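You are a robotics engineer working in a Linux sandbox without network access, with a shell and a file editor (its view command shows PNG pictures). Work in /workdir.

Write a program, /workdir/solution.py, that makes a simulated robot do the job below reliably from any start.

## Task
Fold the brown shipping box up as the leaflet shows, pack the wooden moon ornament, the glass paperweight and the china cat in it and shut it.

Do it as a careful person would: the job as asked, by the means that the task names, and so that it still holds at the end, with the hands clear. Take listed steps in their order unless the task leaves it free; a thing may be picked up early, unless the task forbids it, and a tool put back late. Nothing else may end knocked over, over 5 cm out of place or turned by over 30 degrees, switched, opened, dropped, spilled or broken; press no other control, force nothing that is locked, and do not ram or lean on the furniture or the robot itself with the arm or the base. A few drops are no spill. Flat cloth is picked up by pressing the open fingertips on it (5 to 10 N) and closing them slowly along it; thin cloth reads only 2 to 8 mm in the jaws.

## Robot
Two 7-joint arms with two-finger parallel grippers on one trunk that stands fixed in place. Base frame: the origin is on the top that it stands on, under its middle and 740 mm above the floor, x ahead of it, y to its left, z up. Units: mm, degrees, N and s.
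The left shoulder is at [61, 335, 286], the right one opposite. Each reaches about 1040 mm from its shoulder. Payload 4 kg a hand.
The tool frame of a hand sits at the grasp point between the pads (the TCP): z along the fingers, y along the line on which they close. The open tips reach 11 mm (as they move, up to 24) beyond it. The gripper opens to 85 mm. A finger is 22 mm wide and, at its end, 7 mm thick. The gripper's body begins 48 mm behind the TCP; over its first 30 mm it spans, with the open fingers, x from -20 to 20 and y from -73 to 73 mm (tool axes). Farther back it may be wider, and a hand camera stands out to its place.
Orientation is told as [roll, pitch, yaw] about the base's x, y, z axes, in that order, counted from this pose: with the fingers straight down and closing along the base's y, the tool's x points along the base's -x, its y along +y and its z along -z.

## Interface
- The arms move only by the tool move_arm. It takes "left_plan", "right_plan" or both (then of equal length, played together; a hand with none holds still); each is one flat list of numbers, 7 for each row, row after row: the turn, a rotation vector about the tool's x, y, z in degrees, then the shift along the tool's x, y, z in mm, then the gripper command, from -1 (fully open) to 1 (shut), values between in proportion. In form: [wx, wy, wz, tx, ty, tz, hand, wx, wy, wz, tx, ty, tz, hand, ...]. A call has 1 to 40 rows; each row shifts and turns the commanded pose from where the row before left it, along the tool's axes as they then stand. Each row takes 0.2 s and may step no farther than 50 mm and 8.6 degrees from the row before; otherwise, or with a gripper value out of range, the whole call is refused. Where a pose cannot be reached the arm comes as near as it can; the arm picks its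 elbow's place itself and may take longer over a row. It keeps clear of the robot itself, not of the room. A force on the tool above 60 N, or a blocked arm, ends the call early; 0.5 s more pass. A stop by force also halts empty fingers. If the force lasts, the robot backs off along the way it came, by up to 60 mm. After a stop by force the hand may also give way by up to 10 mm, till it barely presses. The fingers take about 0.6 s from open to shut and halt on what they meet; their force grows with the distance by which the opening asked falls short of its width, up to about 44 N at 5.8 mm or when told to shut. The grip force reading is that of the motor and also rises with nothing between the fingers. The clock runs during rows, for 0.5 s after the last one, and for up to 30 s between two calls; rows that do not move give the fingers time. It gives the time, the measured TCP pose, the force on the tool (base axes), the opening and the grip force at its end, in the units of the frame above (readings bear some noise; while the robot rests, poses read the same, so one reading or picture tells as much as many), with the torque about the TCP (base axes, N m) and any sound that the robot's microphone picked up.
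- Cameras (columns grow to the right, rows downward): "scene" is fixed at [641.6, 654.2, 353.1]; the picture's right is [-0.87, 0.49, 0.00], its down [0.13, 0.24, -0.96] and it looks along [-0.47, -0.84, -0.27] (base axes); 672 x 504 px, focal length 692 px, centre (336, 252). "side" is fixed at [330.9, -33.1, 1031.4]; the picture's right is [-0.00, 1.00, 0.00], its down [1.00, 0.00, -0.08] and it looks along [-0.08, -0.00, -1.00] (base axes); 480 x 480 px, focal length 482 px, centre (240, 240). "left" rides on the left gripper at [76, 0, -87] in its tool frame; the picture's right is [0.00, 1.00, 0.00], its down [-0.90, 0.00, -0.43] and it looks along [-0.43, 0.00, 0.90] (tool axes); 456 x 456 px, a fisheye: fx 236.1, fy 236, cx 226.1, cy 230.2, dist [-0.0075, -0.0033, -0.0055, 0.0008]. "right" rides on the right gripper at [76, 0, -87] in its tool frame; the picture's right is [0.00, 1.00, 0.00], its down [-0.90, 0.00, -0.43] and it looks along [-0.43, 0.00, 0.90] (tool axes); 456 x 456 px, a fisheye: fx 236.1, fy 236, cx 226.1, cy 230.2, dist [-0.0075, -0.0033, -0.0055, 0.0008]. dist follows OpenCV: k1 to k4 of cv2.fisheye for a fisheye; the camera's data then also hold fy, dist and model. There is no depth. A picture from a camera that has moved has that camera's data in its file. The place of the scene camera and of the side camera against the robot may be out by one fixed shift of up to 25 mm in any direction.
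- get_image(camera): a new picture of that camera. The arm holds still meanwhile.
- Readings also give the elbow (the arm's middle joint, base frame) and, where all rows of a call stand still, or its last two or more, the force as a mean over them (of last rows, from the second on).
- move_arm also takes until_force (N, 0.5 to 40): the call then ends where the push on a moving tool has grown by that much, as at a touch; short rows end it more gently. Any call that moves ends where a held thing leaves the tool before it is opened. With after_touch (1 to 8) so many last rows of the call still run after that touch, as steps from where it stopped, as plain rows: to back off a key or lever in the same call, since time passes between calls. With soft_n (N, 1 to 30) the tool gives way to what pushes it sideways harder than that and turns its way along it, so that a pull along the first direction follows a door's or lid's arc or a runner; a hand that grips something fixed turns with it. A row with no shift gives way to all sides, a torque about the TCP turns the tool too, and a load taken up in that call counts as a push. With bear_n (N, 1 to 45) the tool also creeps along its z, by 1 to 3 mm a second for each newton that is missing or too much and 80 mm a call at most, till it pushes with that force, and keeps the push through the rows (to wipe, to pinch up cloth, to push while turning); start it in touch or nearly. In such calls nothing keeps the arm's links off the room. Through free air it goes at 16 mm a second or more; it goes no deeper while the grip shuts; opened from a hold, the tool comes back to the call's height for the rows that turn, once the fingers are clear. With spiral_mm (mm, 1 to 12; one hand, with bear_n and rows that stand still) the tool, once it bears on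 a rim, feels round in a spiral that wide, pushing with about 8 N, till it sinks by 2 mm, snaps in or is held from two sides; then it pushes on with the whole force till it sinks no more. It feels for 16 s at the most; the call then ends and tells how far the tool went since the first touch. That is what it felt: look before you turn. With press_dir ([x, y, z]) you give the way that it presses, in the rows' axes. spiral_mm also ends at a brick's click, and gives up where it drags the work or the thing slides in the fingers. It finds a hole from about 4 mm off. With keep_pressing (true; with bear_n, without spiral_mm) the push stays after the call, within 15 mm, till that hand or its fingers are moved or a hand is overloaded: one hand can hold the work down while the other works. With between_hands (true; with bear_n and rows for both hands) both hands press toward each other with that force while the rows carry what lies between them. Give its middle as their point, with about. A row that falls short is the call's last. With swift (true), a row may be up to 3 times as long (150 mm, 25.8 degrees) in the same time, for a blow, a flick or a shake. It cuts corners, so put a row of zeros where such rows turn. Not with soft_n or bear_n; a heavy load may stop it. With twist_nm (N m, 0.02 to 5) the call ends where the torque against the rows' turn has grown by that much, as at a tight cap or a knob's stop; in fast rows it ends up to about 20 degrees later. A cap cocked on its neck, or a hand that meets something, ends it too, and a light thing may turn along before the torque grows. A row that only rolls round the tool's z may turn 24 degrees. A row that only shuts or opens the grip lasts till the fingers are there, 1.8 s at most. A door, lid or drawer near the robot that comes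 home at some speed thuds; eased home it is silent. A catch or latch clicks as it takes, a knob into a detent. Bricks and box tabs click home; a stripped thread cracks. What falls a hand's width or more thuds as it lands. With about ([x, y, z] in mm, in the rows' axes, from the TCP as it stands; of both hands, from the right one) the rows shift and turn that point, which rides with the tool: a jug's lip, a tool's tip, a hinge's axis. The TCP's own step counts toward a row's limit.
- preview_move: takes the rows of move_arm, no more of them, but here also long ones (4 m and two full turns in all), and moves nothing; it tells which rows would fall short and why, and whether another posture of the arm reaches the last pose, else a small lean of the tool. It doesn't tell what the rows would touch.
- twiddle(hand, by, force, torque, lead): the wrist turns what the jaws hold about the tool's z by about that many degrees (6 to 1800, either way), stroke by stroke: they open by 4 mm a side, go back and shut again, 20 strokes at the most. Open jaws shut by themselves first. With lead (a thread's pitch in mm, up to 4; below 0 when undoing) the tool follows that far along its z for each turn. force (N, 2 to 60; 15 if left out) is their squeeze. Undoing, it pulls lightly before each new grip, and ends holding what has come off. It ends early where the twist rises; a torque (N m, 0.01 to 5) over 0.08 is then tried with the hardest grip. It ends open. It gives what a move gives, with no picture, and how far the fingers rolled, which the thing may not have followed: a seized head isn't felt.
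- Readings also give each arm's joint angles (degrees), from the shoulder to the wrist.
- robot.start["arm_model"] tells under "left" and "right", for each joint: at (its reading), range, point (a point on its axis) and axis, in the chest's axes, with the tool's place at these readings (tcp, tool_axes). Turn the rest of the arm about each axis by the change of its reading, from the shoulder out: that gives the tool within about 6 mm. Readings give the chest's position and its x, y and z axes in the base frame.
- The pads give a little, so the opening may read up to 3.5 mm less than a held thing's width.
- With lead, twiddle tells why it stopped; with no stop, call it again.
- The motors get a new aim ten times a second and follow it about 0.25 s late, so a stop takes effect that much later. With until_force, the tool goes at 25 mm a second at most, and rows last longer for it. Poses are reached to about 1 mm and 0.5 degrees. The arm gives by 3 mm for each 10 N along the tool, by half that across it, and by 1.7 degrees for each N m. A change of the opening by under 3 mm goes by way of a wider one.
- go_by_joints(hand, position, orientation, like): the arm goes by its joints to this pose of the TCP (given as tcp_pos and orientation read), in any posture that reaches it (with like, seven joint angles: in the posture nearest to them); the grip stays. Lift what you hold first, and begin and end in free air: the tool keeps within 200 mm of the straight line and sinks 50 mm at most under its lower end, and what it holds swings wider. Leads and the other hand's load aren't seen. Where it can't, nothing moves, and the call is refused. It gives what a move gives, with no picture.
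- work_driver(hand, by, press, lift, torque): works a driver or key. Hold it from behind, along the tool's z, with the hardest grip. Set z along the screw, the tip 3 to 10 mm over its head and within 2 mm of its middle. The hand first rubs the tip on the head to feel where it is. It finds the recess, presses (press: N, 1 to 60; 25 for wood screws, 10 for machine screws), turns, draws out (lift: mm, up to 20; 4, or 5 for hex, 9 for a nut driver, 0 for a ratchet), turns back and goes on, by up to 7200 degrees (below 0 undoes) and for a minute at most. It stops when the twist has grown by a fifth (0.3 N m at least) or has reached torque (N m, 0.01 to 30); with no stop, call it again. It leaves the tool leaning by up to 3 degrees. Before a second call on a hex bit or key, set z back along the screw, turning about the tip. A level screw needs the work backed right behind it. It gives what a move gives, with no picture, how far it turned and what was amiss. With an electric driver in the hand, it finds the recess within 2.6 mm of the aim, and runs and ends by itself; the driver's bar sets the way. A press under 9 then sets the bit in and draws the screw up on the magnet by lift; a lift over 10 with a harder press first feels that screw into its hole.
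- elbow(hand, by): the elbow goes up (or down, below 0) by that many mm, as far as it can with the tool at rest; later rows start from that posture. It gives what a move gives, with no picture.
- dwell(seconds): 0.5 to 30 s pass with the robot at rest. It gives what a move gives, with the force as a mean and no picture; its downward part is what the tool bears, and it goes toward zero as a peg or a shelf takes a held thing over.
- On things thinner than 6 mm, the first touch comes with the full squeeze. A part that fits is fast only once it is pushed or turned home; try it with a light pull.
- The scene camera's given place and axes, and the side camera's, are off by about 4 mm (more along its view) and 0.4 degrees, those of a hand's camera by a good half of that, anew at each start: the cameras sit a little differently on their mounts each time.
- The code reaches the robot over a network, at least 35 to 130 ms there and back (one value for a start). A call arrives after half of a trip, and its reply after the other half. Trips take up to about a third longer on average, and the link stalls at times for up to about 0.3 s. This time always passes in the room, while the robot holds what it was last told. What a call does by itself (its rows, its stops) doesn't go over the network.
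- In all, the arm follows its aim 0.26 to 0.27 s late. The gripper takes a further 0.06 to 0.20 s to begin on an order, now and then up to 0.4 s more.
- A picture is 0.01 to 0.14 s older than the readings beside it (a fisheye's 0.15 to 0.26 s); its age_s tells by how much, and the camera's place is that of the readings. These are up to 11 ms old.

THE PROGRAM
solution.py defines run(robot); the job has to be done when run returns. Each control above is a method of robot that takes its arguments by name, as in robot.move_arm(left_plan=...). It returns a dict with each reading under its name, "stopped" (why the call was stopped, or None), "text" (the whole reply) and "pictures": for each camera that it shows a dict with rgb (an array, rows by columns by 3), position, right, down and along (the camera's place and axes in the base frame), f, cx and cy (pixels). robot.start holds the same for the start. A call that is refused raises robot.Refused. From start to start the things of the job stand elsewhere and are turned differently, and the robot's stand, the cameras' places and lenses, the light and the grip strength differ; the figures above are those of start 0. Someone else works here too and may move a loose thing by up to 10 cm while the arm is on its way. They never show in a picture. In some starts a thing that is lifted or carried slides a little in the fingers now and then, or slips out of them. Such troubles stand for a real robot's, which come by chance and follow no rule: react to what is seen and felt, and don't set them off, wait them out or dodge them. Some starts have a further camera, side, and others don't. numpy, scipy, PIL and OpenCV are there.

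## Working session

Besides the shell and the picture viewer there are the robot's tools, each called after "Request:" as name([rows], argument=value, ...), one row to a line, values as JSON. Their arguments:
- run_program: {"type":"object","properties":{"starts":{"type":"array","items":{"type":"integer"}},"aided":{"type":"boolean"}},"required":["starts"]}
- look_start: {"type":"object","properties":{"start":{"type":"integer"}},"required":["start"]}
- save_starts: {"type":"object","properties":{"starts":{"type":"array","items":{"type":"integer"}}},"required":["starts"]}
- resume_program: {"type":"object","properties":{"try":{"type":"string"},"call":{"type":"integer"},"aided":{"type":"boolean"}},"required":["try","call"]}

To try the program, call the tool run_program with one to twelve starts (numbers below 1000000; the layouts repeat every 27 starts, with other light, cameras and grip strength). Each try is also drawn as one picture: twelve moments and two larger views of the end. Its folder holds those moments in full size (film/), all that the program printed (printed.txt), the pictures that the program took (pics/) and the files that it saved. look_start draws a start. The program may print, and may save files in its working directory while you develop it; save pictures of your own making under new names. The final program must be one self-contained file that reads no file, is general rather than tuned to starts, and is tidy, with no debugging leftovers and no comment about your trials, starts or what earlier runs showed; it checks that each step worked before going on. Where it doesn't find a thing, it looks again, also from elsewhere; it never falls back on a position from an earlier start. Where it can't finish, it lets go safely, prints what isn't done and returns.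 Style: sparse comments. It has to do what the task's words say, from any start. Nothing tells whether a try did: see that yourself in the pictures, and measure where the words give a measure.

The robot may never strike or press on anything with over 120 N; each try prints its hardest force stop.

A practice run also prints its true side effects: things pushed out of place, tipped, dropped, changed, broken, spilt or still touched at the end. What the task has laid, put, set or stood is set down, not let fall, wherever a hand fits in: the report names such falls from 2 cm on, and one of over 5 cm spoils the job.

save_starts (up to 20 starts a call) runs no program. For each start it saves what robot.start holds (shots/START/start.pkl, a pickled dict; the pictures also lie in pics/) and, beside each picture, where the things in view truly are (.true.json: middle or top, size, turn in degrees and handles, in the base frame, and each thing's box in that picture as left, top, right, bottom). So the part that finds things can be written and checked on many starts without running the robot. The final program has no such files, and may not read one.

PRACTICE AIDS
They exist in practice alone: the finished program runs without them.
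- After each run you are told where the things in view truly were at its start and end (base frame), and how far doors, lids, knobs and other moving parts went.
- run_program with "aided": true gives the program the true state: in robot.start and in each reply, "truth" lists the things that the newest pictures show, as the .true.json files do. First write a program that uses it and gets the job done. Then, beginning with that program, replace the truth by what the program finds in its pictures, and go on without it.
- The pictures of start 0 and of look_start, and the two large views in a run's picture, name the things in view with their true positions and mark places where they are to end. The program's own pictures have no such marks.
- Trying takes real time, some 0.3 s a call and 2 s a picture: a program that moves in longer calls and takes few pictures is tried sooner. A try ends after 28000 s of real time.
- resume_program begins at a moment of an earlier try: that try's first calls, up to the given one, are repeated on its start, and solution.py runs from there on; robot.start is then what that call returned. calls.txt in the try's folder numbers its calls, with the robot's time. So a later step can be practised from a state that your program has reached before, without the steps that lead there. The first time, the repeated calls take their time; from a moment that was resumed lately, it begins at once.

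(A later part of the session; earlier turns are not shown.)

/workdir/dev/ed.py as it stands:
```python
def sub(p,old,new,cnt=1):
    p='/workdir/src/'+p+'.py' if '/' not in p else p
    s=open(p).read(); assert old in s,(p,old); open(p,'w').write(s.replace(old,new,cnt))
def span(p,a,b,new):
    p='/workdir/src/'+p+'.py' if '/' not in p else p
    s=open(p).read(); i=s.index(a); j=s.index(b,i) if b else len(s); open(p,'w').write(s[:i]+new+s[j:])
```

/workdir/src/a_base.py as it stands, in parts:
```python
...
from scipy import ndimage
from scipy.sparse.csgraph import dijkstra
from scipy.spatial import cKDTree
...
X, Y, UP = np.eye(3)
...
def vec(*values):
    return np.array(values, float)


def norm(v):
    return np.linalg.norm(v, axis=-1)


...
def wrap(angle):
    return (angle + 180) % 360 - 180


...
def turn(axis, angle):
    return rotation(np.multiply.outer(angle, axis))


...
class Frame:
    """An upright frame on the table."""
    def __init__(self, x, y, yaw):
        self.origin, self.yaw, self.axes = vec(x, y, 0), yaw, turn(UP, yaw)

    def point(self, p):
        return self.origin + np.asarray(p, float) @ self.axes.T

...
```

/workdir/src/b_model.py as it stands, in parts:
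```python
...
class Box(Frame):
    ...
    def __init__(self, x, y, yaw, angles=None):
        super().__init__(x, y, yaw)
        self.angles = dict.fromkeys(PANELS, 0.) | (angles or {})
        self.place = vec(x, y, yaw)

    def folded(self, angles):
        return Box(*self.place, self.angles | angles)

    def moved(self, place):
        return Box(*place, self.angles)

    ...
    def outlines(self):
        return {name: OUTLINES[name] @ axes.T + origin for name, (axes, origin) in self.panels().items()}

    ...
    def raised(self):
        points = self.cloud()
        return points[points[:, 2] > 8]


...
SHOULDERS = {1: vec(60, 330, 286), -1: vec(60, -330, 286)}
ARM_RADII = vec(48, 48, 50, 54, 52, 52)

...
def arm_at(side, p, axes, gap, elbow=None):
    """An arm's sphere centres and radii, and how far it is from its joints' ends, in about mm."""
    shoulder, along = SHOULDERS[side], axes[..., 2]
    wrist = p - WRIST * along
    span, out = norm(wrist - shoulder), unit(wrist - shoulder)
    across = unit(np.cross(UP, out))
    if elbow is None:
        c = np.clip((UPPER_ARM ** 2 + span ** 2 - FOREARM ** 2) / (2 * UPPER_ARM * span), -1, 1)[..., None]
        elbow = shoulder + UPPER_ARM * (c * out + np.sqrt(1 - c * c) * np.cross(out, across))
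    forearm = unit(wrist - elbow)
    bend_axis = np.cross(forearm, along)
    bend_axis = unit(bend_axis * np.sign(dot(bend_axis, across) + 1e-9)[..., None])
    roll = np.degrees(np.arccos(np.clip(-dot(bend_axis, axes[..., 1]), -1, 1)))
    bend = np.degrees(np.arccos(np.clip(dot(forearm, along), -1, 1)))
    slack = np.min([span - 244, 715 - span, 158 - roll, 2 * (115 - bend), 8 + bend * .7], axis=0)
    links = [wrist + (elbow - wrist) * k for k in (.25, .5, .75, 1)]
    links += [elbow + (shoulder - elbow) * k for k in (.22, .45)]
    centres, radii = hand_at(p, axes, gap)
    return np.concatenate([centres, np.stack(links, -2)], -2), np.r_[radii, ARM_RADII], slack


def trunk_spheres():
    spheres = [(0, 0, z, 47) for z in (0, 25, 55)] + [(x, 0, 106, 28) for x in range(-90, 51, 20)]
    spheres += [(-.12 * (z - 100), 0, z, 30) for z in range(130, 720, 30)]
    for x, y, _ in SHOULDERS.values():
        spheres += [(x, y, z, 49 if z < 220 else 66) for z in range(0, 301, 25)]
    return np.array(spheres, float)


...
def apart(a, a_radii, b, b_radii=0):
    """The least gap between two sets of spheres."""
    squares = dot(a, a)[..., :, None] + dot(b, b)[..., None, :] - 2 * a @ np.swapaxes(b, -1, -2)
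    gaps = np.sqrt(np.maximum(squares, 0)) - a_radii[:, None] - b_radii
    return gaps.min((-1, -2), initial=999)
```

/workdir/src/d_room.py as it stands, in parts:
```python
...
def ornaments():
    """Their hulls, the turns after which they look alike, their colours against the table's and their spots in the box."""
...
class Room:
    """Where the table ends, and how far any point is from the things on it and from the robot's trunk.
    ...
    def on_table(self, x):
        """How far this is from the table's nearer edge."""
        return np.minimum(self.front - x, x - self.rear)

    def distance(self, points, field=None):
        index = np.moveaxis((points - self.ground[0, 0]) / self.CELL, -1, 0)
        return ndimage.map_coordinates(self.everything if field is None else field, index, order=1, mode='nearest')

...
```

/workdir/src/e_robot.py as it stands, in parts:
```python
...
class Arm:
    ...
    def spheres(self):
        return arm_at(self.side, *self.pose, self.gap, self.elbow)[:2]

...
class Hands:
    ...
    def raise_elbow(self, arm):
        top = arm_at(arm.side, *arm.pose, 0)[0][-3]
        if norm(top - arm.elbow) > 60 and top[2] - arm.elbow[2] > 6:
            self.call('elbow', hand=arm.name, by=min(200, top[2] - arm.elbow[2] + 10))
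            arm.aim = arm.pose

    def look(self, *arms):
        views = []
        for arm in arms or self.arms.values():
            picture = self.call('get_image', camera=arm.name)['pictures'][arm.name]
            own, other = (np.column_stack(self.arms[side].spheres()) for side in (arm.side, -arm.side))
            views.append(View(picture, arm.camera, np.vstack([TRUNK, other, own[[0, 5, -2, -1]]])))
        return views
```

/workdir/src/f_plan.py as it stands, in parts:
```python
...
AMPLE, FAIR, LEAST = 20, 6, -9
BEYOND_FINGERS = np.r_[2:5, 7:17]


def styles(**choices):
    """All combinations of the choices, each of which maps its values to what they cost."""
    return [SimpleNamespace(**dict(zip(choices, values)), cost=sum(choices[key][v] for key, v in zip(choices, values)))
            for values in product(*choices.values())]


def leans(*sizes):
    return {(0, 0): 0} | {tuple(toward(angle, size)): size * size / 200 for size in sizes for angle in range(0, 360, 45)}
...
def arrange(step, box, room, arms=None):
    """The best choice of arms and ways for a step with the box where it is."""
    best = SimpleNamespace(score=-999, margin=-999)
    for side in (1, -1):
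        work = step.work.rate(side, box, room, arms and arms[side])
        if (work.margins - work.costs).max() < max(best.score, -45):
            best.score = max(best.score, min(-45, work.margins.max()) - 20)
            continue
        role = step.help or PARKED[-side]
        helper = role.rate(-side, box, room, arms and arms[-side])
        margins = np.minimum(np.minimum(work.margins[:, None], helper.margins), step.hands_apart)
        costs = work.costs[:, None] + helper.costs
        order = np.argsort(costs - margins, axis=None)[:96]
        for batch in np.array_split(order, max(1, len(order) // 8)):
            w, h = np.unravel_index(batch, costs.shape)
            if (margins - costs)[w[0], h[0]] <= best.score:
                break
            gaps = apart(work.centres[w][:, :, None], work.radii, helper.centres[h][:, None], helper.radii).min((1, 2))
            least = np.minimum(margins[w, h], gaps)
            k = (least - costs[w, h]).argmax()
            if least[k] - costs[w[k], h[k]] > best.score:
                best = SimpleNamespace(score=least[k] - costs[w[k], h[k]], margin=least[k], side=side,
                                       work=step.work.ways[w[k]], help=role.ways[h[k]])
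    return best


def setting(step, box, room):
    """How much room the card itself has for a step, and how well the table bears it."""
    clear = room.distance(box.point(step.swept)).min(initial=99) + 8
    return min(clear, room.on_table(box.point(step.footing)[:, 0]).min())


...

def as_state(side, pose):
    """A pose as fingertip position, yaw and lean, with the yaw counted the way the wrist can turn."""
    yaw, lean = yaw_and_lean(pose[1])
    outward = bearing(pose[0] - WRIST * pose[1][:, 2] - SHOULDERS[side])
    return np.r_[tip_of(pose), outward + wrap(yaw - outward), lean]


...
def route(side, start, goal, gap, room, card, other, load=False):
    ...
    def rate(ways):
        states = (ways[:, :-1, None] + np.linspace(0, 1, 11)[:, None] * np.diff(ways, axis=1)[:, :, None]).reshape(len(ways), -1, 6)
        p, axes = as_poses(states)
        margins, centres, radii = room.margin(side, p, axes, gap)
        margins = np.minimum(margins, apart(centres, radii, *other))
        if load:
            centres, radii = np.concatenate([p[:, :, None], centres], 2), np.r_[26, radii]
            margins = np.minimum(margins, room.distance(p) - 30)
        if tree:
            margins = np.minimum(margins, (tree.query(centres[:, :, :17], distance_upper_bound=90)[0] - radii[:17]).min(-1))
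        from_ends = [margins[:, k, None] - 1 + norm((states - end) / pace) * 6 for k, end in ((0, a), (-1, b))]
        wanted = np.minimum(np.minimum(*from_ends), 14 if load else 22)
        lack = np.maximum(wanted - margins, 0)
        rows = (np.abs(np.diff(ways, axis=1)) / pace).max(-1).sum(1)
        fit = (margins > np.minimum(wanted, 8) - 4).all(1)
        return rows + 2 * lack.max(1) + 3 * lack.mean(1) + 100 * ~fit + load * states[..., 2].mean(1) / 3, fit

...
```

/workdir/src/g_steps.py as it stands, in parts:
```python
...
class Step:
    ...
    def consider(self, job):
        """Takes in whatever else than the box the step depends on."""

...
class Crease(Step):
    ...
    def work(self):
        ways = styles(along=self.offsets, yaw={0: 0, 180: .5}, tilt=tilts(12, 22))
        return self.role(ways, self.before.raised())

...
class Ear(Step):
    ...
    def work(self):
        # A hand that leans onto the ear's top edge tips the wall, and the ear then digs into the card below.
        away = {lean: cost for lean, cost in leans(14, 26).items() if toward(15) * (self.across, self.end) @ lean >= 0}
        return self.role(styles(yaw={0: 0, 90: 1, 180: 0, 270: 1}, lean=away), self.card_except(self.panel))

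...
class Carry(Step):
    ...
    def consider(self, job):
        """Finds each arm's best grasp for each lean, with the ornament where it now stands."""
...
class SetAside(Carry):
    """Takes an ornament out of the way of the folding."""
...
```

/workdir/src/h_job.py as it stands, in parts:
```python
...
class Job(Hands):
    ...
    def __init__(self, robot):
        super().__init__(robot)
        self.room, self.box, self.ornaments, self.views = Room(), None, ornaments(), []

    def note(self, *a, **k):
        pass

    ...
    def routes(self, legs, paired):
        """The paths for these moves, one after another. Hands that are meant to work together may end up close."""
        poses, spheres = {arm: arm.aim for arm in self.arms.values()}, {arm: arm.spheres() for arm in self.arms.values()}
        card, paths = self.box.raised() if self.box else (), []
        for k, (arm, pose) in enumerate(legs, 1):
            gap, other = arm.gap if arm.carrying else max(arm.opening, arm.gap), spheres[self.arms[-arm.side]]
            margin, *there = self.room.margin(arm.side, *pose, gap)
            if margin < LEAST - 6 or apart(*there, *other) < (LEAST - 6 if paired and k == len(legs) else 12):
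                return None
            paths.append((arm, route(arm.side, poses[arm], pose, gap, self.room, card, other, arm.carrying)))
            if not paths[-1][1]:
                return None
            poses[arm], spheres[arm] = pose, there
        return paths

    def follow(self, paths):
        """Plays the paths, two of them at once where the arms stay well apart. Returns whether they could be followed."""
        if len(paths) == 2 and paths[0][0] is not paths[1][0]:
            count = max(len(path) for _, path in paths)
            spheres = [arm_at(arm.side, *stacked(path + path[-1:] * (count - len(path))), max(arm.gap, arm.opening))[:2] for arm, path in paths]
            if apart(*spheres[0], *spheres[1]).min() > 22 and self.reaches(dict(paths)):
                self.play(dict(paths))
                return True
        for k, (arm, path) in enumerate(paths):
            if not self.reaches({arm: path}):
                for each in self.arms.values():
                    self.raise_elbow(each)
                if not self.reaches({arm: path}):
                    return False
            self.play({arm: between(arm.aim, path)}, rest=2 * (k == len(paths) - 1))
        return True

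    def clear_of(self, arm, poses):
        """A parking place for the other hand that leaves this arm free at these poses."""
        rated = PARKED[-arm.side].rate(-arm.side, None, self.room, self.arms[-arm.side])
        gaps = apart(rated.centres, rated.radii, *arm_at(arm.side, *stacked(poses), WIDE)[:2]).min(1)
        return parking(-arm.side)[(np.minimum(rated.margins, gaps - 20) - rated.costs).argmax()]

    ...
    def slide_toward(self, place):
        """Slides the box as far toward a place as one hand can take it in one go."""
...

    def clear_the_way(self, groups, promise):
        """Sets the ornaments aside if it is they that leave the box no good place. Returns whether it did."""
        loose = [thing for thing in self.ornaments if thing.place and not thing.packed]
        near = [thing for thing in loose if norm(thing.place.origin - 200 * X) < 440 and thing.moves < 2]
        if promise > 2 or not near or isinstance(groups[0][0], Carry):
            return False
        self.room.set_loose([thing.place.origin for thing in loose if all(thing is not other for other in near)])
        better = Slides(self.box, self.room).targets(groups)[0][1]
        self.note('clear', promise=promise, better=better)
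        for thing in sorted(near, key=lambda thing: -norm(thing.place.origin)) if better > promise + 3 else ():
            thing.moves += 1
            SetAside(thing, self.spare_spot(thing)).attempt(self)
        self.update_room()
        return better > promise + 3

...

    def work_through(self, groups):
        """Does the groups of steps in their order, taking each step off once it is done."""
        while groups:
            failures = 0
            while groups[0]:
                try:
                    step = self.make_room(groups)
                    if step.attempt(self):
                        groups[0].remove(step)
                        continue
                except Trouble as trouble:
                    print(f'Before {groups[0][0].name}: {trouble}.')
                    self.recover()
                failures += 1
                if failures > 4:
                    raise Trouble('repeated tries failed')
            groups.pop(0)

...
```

```bash
cd /workdir/dev; cp -r ../src /tmp/src_before_outlook; cat > e.py <<'E'
from ed import *
sub('a_base', "        self.origin, self.yaw, self.axes = vec(x, y, 0), yaw, turn(UP, yaw)\n",
 "        self.place, self.origin, self.yaw, self.axes = vec(x, y, yaw), vec(x, y, 0), yaw, turn(UP, yaw)\n")
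sub('b_model', "        self.place = vec(x, y, yaw)\n", "")
sub('b_model', "ARM_RADII = vec(48, 48, 50, 54, 52, 52)", "ARM_RADII = vec(48, 48, 50, 54, 52, 52, 52)")
sub('b_model', "for k in (.22, .45)]", "for k in (.22, .45, .7)]")
sub('b_model', "def trunk_spheres():", '''def elbow_of(centres):
    return centres[..., -4, :]


def trunk_spheres():''')
open('/workdir/src/b_model.py','a').write('''

def arms_apart(a, a_radii, b, b_radii):
    """The gap between two arms, less the berth that the robot gives their links."""
    return apart(a, a_radii + 9 * (a_radii > 47), b, b_radii + 9 * (b_radii > 47))
''')
sub('e_robot', "top = arm_at(arm.side, *arm.pose, 0)[0][-3]", "top = elbow_of(arm_at(arm.side, *arm.pose, 0)[0])")
sub('e_robot', "own[[0, 5, -2, -1]]", "own[[0, 5, -3, -2, -1]]")
sub('f_plan', "gaps = apart(work.centres[w]", "gaps = arms_apart(work.centres[w]")
sub('f_plan', "apart(centres, radii, *other))", "arms_apart(centres, radii, *other))")
sub('h_job', "or apart(*there, *other)", "or arms_apart(*there, *other)")
sub('h_job', "if apart(*spheres[0], *spheres[1]).min() > 22", "if arms_apart(*spheres[0], *spheres[1]).min() > 18")
sub('h_job', "gaps = apart(rated.centres", "gaps = arms_apart(rated.centres")
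span('f_plan', "def setting(step", "def as_state", '''def at_places(points, places):
    return (places * (1, 1, 0))[:, None] + points @ np.swapaxes(turn(UP, places[:, 2]), 1, 2)


def offset(a, b):
    """From place a to place b, turning the short way round."""
    change = b - a
    return np.concatenate([change[..., :2], wrap(change[..., 2:])], -1)


def setting(step, box, room):
    """How much room the card itself has for a step, and how well the table bears it."""
    clear = room.distance(box.point(step.swept)).min(initial=99) + 8
    return min(clear, room.on_table(box.point(step.footing)[:, 0]).min())


def leeway(shape, places, room):
    """How much room the card has with the box at each of these places. Flat card passes under the trunk."""
    own = shape.moved((0, 0, 0))
    gaps = 2 * room.on_table(at_places(vec((0, 0, 0), (0, 70, 0)), places)[..., 0]).min(1) - 140
    outline, standing = np.vstack(list(own.outlines().values())), own.raised()
    for points, field in (outline[::16], room.furniture), (standing[::2], room.trunk), (outline[::2], room.furniture):
        for part in np.array_split(np.flatnonzero(gaps > -20), len(places) // 2000 + 1) if len(points) else ():
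            if len(part):
                gaps[part] = np.minimum(gaps[part], room.distance(at_places(points, places[part]), field).min(1))
    return gaps


class Slides:
    """The places to which the box can slide, and the ways there. Only by a standing wall can it be turned."""

    def __init__(self, box, room):
        self.box, self.room, self.free = box, room, vec(1, 1, len(box.raised()) > 0)
        places = np.vstack([box.place, PLACES if self.free[2] else PLACES[PLACES[:, 2] == 0] + box.yaw * UP])
        gaps = leeway(box, places, room)
        self.gap = gaps[0]
        keep = self.enough(places, gaps)
        self.places, self.tree = places[keep], cKDTree(self.cells(places[keep]), boxsize=(360, 360, 36))
        links = self.tree.sparse_distance_matrix(self.tree, 1.8, output_type='coo_matrix')
        links.data = (links.data + .01) * (1 + np.maximum(24 - gaps[keep][links.col], 0) / 12)
        self.lengths, self.previous = dijkstra(links, indices=0, return_predecessors=True)

    @staticmethod
    def cells(places):
        return (places / CELL + 360) % (360, 360, 36)

    def enough(self, places, gaps):
        return gaps >= np.minimum(9, self.gap - 2 + 3 * norm(offset(self.box.place, places) / CELL))

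    def nearest(self, place):
        return self.tree.query(self.cells(place))[1]

    def way_to(self, place):
        way, k = [self.box.place + (place - self.box.place) * self.free], self.nearest(place)
        while (k := self.previous[k]) > 0:
            way.append(self.places[k])
        way = np.array([self.box.place, *reversed(way)])
        way[:, 2] = np.unwrap(way[:, 2], period=360)
        return way if self.lengths[self.nearest(place)] < np.inf else None


class Outlook:
    """Rates places for the box by the steps to come, so that it isn't folded into a corner it can't slide out of."""
    GOOD, HOPELESS = 10, 60

    def __init__(self, room):
        self.room, self.scores, self.maps, self.lacks = room, {}, {}, {}
        self.order = np.random.default_rng(0).permutation(len(PLACES))

    def prospect(self, step, place):
        key = step, *place
        if key not in self.scores:
            box = Frame(*place)
            margin = setting(step, box, self.room)
            self.scores[key] = margin - 60 if margin < LEAST else min(margin, arrange(step, box, self.room).score)
        return self.scores[key]

    def regions(self, step, others):
        """Numbers the regions of the grid within which the box can slide once a step is done before these others.

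        The second map also numbers the places at their borders.
        """
        if (step, others) not in self.maps:
            shape = step.after.folded({name: other.before.angles[name] for other in others for name in other.result})
            free = leeway(shape, PLACES, self.room).reshape(GRID.shape[:3]) > 11
            labels, count = ndimage.label(np.dstack([free, free[..., :1]]), np.ones((3, 3, 3)))
            seams = np.zeros((count + 1, count + 1))
            seams[labels[..., 0], labels[..., -1]] = 1
            labels = connected_components(seams)[1][labels[..., :-1]]
            self.maps[step, others] = labels.ravel(), np.where(free, labels, ndimage.maximum_filter(labels, 3, mode='wrap')).ravel()
        return self.maps[step, others]

    def best(self, step, cells):
        """The best prospect found for a step among these places of the grid."""
        found, budget = {}, 300
        for k in self.order[cells[self.order]]:
            found[k] = self.prospect(step, PLACES[k])
            budget -= 1 if found[k] > LEAST - 60 else .05
            if found[k] >= self.GOOD or budget < 0:
                break
        for seeds in (6, 4, 3, 2, 1, 1) * (max(found.values()) < self.GOOD):
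            tops = PLACES[sorted(found, key=found.get)[-seeds:]]
            found |= {k: self.prospect(step, PLACES[k]) for k in cell_of(tops[:, None] + MOVES).ravel() if cells[k]}
        return max(found.values())

    def lack(self, groups, cells):
        """The least room that these steps will lack in all, with the box free to slide among these places."""
        least = self.HOPELESS if groups else 0
        for step in groups[0] if groups else ():
            regions = self.regions(step, tuple(other for other in groups[0] if other is not step))[1]
            sizes = np.bincount(regions[cells], minlength=1)
            for region in np.argsort(-sizes)[:4]:
                if region and sizes[region] and least > 1:
                    score = self.best(step, cells & (regions == region))
                    lack = max(0, self.GOOD - score, self.GOOD - 3 * score)
                    if lack < least:
                        least = min(least, lack + self.lack_after(groups, step, region))
        return least

    def lack_after(self, groups, step, region):
        others = tuple(other for other in groups[0] if other is not step)
        if (step, others, region) not in self.lacks:
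            cells = (self.regions(step, others)[0] == region) & (region > 0)
            self.lacks[step, others, region] = self.lack([others] * bool(others) + groups[1:], cells)
        return self.lacks[step, others, region]

    def merit(self, groups, step, place):
        """A step's prospect at a place, less what the later steps will then lack."""
        score = min(self.prospect(step, place), 16)
        if score < LEAST:
            return score - self.HOPELESS
        regions = self.regions(step, tuple(other for other in groups[0] if other is not step))[1]
        return score - self.lack_after(groups, step, regions[cell_of(place)])

    def targets(self, groups, slides):
        """Places and their merits, best first: good for one of the next steps, and for many after it."""
        values, merits = {}, {}

        def rate(places):
            places = np.array([place for place in places if tuple(place) not in values]).reshape(-1, 3)
            for place in places[slides.enough(places, leeway(slides.box, places, self.room))] if len(places) else ():
                length = slides.lengths[slides.nearest(place)]
                if length < np.inf:
                    merit = merits[tuple(place)] = max(self.merit(groups, step, place) for step in groups[0])
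                    scores = (score for group in groups for score in sorted((self.prospect(step, place) for step in group), reverse=True))
                    least, value = next(scores), 5 * min(merit, 14) - length
                    while least > 0:
                        least = min(least, next(scores, 0))
                        value += np.clip(least, 0, 14)
                    values[tuple(place)] = value
            return sorted(values, key=values.get, reverse=True)

        reached = np.flatnonzero(slides.lengths < np.inf)
        order = reached[np.argsort(np.random.default_rng(0).random(len(reached)) * (slides.lengths[reached] + 6))]
        rate([place for (step, *place), score in self.scores.items() if step in groups[0] and score > 0 and slides.free[2]])
        for count in (400, 2000):
            ranked = rate(slides.places[order[:count]])
            for seeds, size in ((5, 1), (4, 1), (3, 1), (2, .5), (1, .5), (1, .25)):
                ranked = rate([seed + move * slides.free * size for seed in ranked[:seeds] for move in MOVES])
            if merits[ranked[0]] > LEAST - self.HOPELESS:
                break
        return [(vec(*place), merits[place]) for place in ranked]


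''')
sub('f_plan', "BEYOND_FINGERS = np.r_[2:5, 7:17]\n", '''BEYOND_FINGERS = np.r_[2:5, 7:17]
CELL = vec(20, 20, 10)
GRID = np.stack(np.meshgrid(np.arange(-80., 411, 20), np.arange(-400., 401, 20), np.arange(0., 360, 10), indexing='ij'), -1)
PLACES, MOVES = GRID.reshape(-1, 3), np.r_[np.diag(CELL), -np.diag(CELL)]


def cell_of(places):
    index = np.rint((places - PLACES[0]) / CELL).astype(int)
    return np.ravel_multi_index(np.moveaxis(index, -1, 0), GRID.shape[:3], mode=('clip', 'clip', 'wrap'))
''')
sub('a_base', "import dijkstra", "import connected_components, dijkstra")
span('h_job', "    def clear_the_way(self", "    def work_through", '''    def clear_the_way(self, groups):
        """Sets the ornaments aside if they stand where the folding needs the room."""
        near = [thing for thing in self.ornaments if thing.place and norm(thing.place.origin - 200 * X) < 440]
        if near and self.rate_options(groups)[0][1] < FAIR:
            groups[:0] = [[SetAside(thing)] for thing in sorted(near, key=lambda thing: -norm(thing.place.origin))]

    def rate_options(self, groups):
        """Places for the next step and their merits, best first. Where the box is comes first if it will do."""
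        for step in sum(groups, []):
            step.consider(self)
        self.outlook = self.outlook or Outlook(self.room)
        here = self.box.place, self.merit(groups)
        if here[1] > FAIR:
            return [here]
        targets = self.outlook.targets(groups, Slides(self.box, self.room))
        self.note('options', now=here[1], best=targets[0], step=groups[0][0].name)
        return [target for target in targets[:4] if target[1] > here[1] + 2.5] + [here]

    def merit(self, groups):
        return max(self.outlook.merit(groups, step, self.box.place) for step in groups[0])

    def make_room(self, groups):
        """Picks the next step, sliding the box to a better place first if it needs one."""
        for place, promise in self.rate_options(groups)[:-1]:
            slides = 0
            while slides < 7 and self.slide_toward(place):
                slides += 1
                off = norm(offset(self.box.place, place) * (1, 1, 2 * (len(self.box.raised()) > 0)))
                if off < 6 or off < 25 and self.merit(groups) > promise - 5:
                    break
            if slides:
                break
        return max(groups[0], key=lambda step: self.outlook.merit(groups, step, self.box.place))

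''')
sub('h_job', "self.room, self.box, self.ornaments, self.views = Room(), None, ornaments(), []", "self.room, self.box, self.outlook, self.ornaments, self.views = Room(), None, None, ornaments(), []")
E
python3 e.py; grep -n "\[-3\]\|prospect" ../src/*.py *.py | grep -v "^e.py\|f_plan"
```

```text
mock.py:38:            a.aim=a.pose=p[-1]; a.elbow=arm_at(a.side,*a.pose,0)[0][-3]; a.gap=a.opening if not a.carrying else a.gap
t9.py:12:        v.append(prospect(s,Frame(*p),R))
tr.py:22:        for x in arms: print('   ',x.p,'yaw %.0f'%yaw_and_lean(x.axes)[0],yaw_and_lean(x.axes)[1],'F',x.force,'q',x.q,'elbow off',x.elbow-arm_at(x.side,x.p,x.axes,0)[0][-3])
```

```bash
cd /workdir; wc -l src/*.py; cat src/f_plan.py
```

```text
   143 src/a_base.py
   162 src/b_model.py
   216 src/c_sight.py
   145 src/d_room.py
   124 src/e_robot.py
   317 src/f_plan.py
   745 src/g_steps.py
   347 src/h_job.py
  2199 total
# Planning

AMPLE, FAIR, LEAST = 20, 6, -9
BEYOND_FINGERS = np.r_[2:5, 7:17]
CELL = vec(20, 20, 10)
GRID = np.stack(np.meshgrid(np.arange(-80., 411, 20), np.arange(-400., 401, 20), np.arange(0., 360, 10), indexing='ij'), -1)
PLACES, MOVES = GRID.reshape(-1, 3), np.r_[np.diag(CELL), -np.diag(CELL)]


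def cell_of(places):
    index = np.rint((places - PLACES[0]) / CELL).astype(int)
    return np.ravel_multi_index(np.moveaxis(index, -1, 0), GRID.shape[:3], mode=('clip', 'clip', 'wrap'))


def styles(**choices):
    """All combinations of the choices, each of which maps its values to what they cost."""
    return [SimpleNamespace(**dict(zip(choices, values)), cost=sum(choices[key][v] for key, v in zip(choices, values)))
            for values in product(*choices.values())]


def leans(*sizes):
    return {(0, 0): 0} | {tuple(toward(angle, size)): size * size / 200 for size in sizes for angle in range(0, 360, 45)}


def tilts(*sizes):
    return {0: 0} | {sign * size: size * size / 90 for size in sizes for sign in (1, -1)}


def any_yaw(spacing):
    return dict.fromkeys(range(0, 360, spacing), 0)


class Role:
    """The ways that one hand may take its part in a step, each as key poses in the box's frame."""

    def __init__(self, ways, path, card=(), gap=0, with_box=True, bears=False):
        p, axes = stacked([stacked(path(way)) for way in ways])
        centres, radii = hand_at(p, axes, gap)
        near = np.arange(len(radii)) if bears else BEYOND_FINGERS
        clear = np.full(len(ways), 99.)
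        if len(card):
            clear = (cKDTree(card).query(centres[..., near, :])[0] - radii[near]).min((1, 2)) + 16
        keep = np.flatnonzero(clear > min(22 if bears else 14, clear.max() - 4))
        self.ways, self.p, self.axes = [ways[k] for k in keep], p[keep], axes[keep]
        self.gap, self.with_box, self.bears, self.limits = gap, with_box, bears, {1: AMPLE, -1: AMPLE}
        self.costs = np.array([way.cost for way in self.ways]) + np.maximum(AMPLE - clear[keep], 0) / 4

    def rate(self, side, box, room, arm=None):
        """Each way's margin, cost and spheres with this arm."""
        p, axes = (box.point(self.p), box.axes @ self.axes) if self.with_box else (self.p, self.axes)
        margins, centres, radii = room.margin(side, p, axes, self.gap)
        costs = self.costs
        if self.bears:
            margins = np.minimum(margins, room.on_table(tip_of((p, axes))[..., 0]) - 20)
        if arm:
            costs = costs + norm(p[:, 0] - arm.aim[0]) / 300 + np.linalg.norm(axes[:, 0] - arm.aim[1], axis=(1, 2)) / 3
        return SimpleNamespace(margins=np.minimum(margins.min(1), self.limits[side]), costs=costs, centres=centres, radii=radii)


def parking(side):
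    return [reach_to((x, side * y, 330), side * yaw) for x, y, yaw in
            ((370, 200, -60), (340, 290, -45), (370, 420, -45), (130, 660, 0), (470, 260, -90))]


PARKED = {side: Role(styles(spot=dict(enumerate([0, 0, 1, 2, 2]))), lambda way: [parking(side)[way.spot]], with_box=False)
          for side in (1, -1)}


def arrange(step, box, room, arms=None):
    """The best choice of arms and ways for a step with the box where it is."""
    best = SimpleNamespace(score=-999, margin=-999)
    for side in (1, -1):
        work = step.work.rate(side, box, room, arms and arms[side])
        if (work.margins - work.costs).max() < max(best.score, -45):
            best.score = max(best.score, min(-45, work.margins.max()) - 20)
            continue
        role = step.help or PARKED[-side]
        helper = role.rate(-side, box, room, arms and arms[-side])
        margins = np.minimum(np.minimum(work.margins[:, None], helper.margins), step.hands_apart)
        costs = work.costs[:, None] + helper.costs
        order = np.argsort(costs - margins, axis=None)[:96]
        for batch in np.array_split(order, max(1, len(order) // 8)):
            w, h = np.unravel_index(batch, costs.shape)
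            if (margins - costs)[w[0], h[0]] <= best.score:
                break
            gaps = arms_apart(work.centres[w][:, :, None], work.radii, helper.centres[h][:, None], helper.radii).min((1, 2))
            least = np.minimum(margins[w, h], gaps)
            k = (least - costs[w, h]).argmax()
            if least[k] - costs[w[k], h[k]] > best.score:
                best = SimpleNamespace(score=least[k] - costs[w[k], h[k]], margin=least[k], side=side,
                                       work=step.work.ways[w[k]], help=role.ways[h[k]])
    return best


def at_places(points, places):
    return (places * (1, 1, 0))[:, None] + points @ np.swapaxes(turn(UP, places[:, 2]), 1, 2)


def offset(a, b):
    """From place a to place b, turning the short way round."""
    change = b - a
    return np.concatenate([change[..., :2], wrap(change[..., 2:])], -1)


def setting(step, box, room):
    """How much room the card itself has for a step, and how well the table bears it."""
    clear = room.distance(box.point(step.swept)).min(initial=99) + 8
    return min(clear, room.on_table(box.point(step.footing)[:, 0]).min())


def leeway(shape, places, room):
    """How much room the card has with the box at each of these places. Flat card passes under the trunk."""
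    own = shape.moved((0, 0, 0))
    gaps = 2 * room.on_table(at_places(vec((0, 0, 0), (0, 70, 0)), places)[..., 0]).min(1) - 140
    outline, standing = np.vstack(list(own.outlines().values())), own.raised()
    for points, field in (outline[::16], room.furniture), (standing[::2], room.trunk), (outline[::2], room.furniture):
        for part in np.array_split(np.flatnonzero(gaps > -20), len(places) // 2000 + 1) if len(points) else ():
            if len(part):
                gaps[part] = np.minimum(gaps[part], room.distance(at_places(points, places[part]), field).min(1))
    return gaps


class Slides:
    """The places to which the box can slide, and the ways there. Only by a standing wall can it be turned."""

    def __init__(self, box, room):
        self.box, self.room, self.free = box, room, vec(1, 1, len(box.raised()) > 0)
        places = np.vstack([box.place, PLACES if self.free[2] else PLACES[PLACES[:, 2] == 0] + box.yaw * UP])
        gaps = leeway(box, places, room)
        self.gap = gaps[0]
        keep = self.enough(places, gaps)
        self.places, self.tree = places[keep], cKDTree(self.cells(places[keep]), boxsize=(360, 360, 36))
        links = self.tree.sparse_distance_matrix(self.tree, 1.8, output_type='coo_matrix')
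        links.data = (links.data + .01) * (1 + np.maximum(24 - gaps[keep][links.col], 0) / 12)
        self.lengths, self.previous = dijkstra(links, indices=0, return_predecessors=True)

    @staticmethod
    def cells(places):
        return (places / CELL + 360) % (360, 360, 36)

    def enough(self, places, gaps):
        return gaps >= np.minimum(9, self.gap - 2 + 3 * norm(offset(self.box.place, places) / CELL))

    def nearest(self, place):
        return self.tree.query(self.cells(place))[1]

    def way_to(self, place):
        way, k = [self.box.place + (place - self.box.place) * self.free], self.nearest(place)
        while (k := self.previous[k]) > 0:
            way.append(self.places[k])
        way = np.array([self.box.place, *reversed(way)])
        way[:, 2] = np.unwrap(way[:, 2], period=360)
        return way if self.lengths[self.nearest(place)] < np.inf else None


class Outlook:
    """Rates places for the box by the steps to come, so that it isn't folded into a corner it can't slide out of."""
    GOOD, HOPELESS = 10, 60

    def __init__(self, room):
        self.room, self.scores, self.maps, self.lacks = room, {}, {}, {}
        self.order = np.random.default_rng(0).permutation(len(PLACES))

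    def prospect(self, step, place):
        key = step, *place
        if key not in self.scores:
            box = Frame(*place)
            margin = setting(step, box, self.room)
            self.scores[key] = margin - 60 if margin < LEAST else min(margin, arrange(step, box, self.room).score)
        return self.scores[key]

    def regions(self, step, others):
        """Numbers the regions of the grid within which the box can slide once a step is done before these others.

        The second map also numbers the places at their borders.
        """
        if (step, others) not in self.maps:
            shape = step.after.folded({name: other.before.angles[name] for other in others for name in other.result})
            free = leeway(shape, PLACES, self.room).reshape(GRID.shape[:3]) > 11
            labels, count = ndimage.label(np.dstack([free, free[..., :1]]), np.ones((3, 3, 3)))
            seams = np.zeros((count + 1, count + 1))
            seams[labels[..., 0], labels[..., -1]] = 1
            labels = connected_components(seams)[1][labels[..., :-1]]
            self.maps[step, others] = labels.ravel(), np.where(free, labels, ndimage.maximum_filter(labels, 3, mode='wrap')).ravel()
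        return self.maps[step, others]

    def best(self, step, cells):
        """The best prospect found for a step among these places of the grid."""
        found, budget = {}, 300
        for k in self.order[cells[self.order]]:
            found[k] = self.prospect(step, PLACES[k])
            budget -= 1 if found[k] > LEAST - 60 else .05
            if found[k] >= self.GOOD or budget < 0:
                break
        for seeds in (6, 4, 3, 2, 1, 1) * (max(found.values()) < self.GOOD):
            tops = PLACES[sorted(found, key=found.get)[-seeds:]]
            found |= {k: self.prospect(step, PLACES[k]) for k in cell_of(tops[:, None] + MOVES).ravel() if cells[k]}
        return max(found.values())

    def lack(self, groups, cells):
        """The least room that these steps will lack in all, with the box free to slide among these places."""
        least = self.HOPELESS if groups else 0
        for step in groups[0] if groups else ():
            regions = self.regions(step, tuple(other for other in groups[0] if other is not step))[1]
            sizes = np.bincount(regions[cells], minlength=1)
            for region in np.argsort(-sizes)[:4]:
                if region and sizes[region] and least > 1:
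                    score = self.best(step, cells & (regions == region))
                    lack = max(0, self.GOOD - score, self.GOOD - 3 * score)
                    if lack < least:
                        least = min(least, lack + self.lack_after(groups, step, region))
        return least

    def lack_after(self, groups, step, region):
        others = tuple(other for other in groups[0] if other is not step)
        if (step, others, region) not in self.lacks:
            cells = (self.regions(step, others)[0] == region) & (region > 0)
            self.lacks[step, others, region] = self.lack([others] * bool(others) + groups[1:], cells)
        return self.lacks[step, others, region]

    def merit(self, groups, step, place):
        """A step's prospect at a place, less what the later steps will then lack."""
        score = min(self.prospect(step, place), 16)
        if score < LEAST:
            return score - self.HOPELESS
        regions = self.regions(step, tuple(other for other in groups[0] if other is not step))[1]
        return score - self.lack_after(groups, step, regions[cell_of(place)])

    def targets(self, groups, slides):
        """Places and their merits, best first: good for one of the next steps, and for many after it."""
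        values, merits = {}, {}

        def rate(places):
            places = np.array([place for place in places if tuple(place) not in values]).reshape(-1, 3)
            for place in places[slides.enough(places, leeway(slides.box, places, self.room))] if len(places) else ():
                length = slides.lengths[slides.nearest(place)]
                if length < np.inf:
                    merit = merits[tuple(place)] = max(self.merit(groups, step, place) for step in groups[0])
                    scores = (score for group in groups for score in sorted((self.prospect(step, place) for step in group), reverse=True))
                    least, value = next(scores), 5 * min(merit, 14) - length
                    while least > 0:
                        least = min(least, next(scores, 0))
                        value += np.clip(least, 0, 14)
                    values[tuple(place)] = value
            return sorted(values, key=values.get, reverse=True)

        reached = np.flatnonzero(slides.lengths < np.inf)
        order = reached[np.argsort(np.random.default_rng(0).random(len(reached)) * (slides.lengths[reached] + 6))]
        rate([place for (step, *place), score in self.scores.items() if step in groups[0] and score > 0 and slides.free[2]])
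        for count in (400, 2000):
            ranked = rate(slides.places[order[:count]])
            for seeds, size in ((5, 1), (4, 1), (3, 1), (2, .5), (1, .5), (1, .25)):
                ranked = rate([seed + move * slides.free * size for seed in ranked[:seeds] for move in MOVES])
            if merits[ranked[0]] > LEAST - self.HOPELESS:
                break
        return [(vec(*place), merits[place]) for place in ranked]


def as_state(side, pose):
    """A pose as fingertip position, yaw and lean, with the yaw counted the way the wrist can turn."""
    yaw, lean = yaw_and_lean(pose[1])
    outward = bearing(pose[0] - WRIST * pose[1][:, 2] - SHOULDERS[side])
    return np.r_[tip_of(pose), outward + wrap(yaw - outward), lean]


def as_poses(states):
    axes = down(states[..., 3], states[..., 4:])
    return states[..., :3] - axes @ TIP, axes


def route(side, start, goal, gap, room, card, other, load=False):
    """A free way for one arm, as poses at short steps, or None. A load is kept low."""
    a, b = as_state(side, start), as_state(side, goal)
    floor, tree = min(a[2], b[2]), cKDTree(card) if len(card) else None
    pace = vec(45, 45, 40, 8, 8, 8)

    def rate(ways):
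        states = (ways[:, :-1, None] + np.linspace(0, 1, 11)[:, None] * np.diff(ways, axis=1)[:, :, None]).reshape(len(ways), -1, 6)
        p, axes = as_poses(states)
        margins, centres, radii = room.margin(side, p, axes, gap)
        margins = np.minimum(margins, arms_apart(centres, radii, *other))
        if load:
            centres, radii = np.concatenate([p[:, :, None], centres], 2), np.r_[26, radii]
            margins = np.minimum(margins, room.distance(p) - 30)
        if tree:
            margins = np.minimum(margins, (tree.query(centres[:, :, :17], distance_upper_bound=90)[0] - radii[:17]).min(-1))
        from_ends = [margins[:, k, None] - 1 + norm((states - end) / pace) * 6 for k, end in ((0, a), (-1, b))]
        wanted = np.minimum(np.minimum(*from_ends), 14 if load else 22)
        lack = np.maximum(wanted - margins, 0)
        rows = (np.abs(np.diff(ways, axis=1)) / pace).max(-1).sum(1)
        fit = (margins > np.minimum(wanted, 8) - 4).all(1)
        return rows + 2 * lack.max(1) + 3 * lack.mean(1) + 100 * ~fit + load * states[..., 2].mean(1) / 3, fit

    ways = []
    for height, bulge in product((0, 70, 130, 200, 270, 340), (None, 270, 340, 420)):
        first, last = (np.r_[end[:2], max(end[2], height), end[3:]] for end in (a, b))
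        middle = (first + last) / 2
        if bulge:
            headings = [bearing(end[:3] - SHOULDERS[side]) for end in (a, b)]
            middle[:2] = SHOULDERS[side][:2] + toward(np.mean(headings), bulge)
        ways.append([a, first, middle, last, b])
    ways, chance = np.array(ways), np.random.default_rng(0)
    costs, fit = rate(ways)
    for attempt in range(14):
        order = costs.argsort()[:6]
        ways, costs, fit = ways[order], costs[order], fit[order]
        if fit[0] and attempt >= (5 if load else 0):
            break
        tried = np.repeat(ways, 12, 0)
        tried[:, 1:-1] += chance.normal(size=(len(tried), 3, 6)) * pace * chance.uniform(.1, 1.5, (len(tried), 3, 1)) * (1, 1, 1, 2, .8, .8)
        tried[:, 1:-1, 2], tried[..., 4:] = np.maximum(tried[:, 1:-1, 2], floor), np.clip(tried[..., 4:], -50, 50)
        ways, (costs, fit) = np.vstack([ways, tried]), (np.r_[old, new] for old, new in zip((costs, fit), rate(tried)))
    if not fit[costs.argmin()]:
        return None
    way = ways[costs.argmin()]
    states = [np.linspace(u, v, int((np.abs(v - u) / pace).max()) + 2)[1:] for u, v in zip(way, way[1:]) if norm(v - u) > 1]
    return between(start, list(zip(*as_poses(np.vstack(states))))) if states else [goal]
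```

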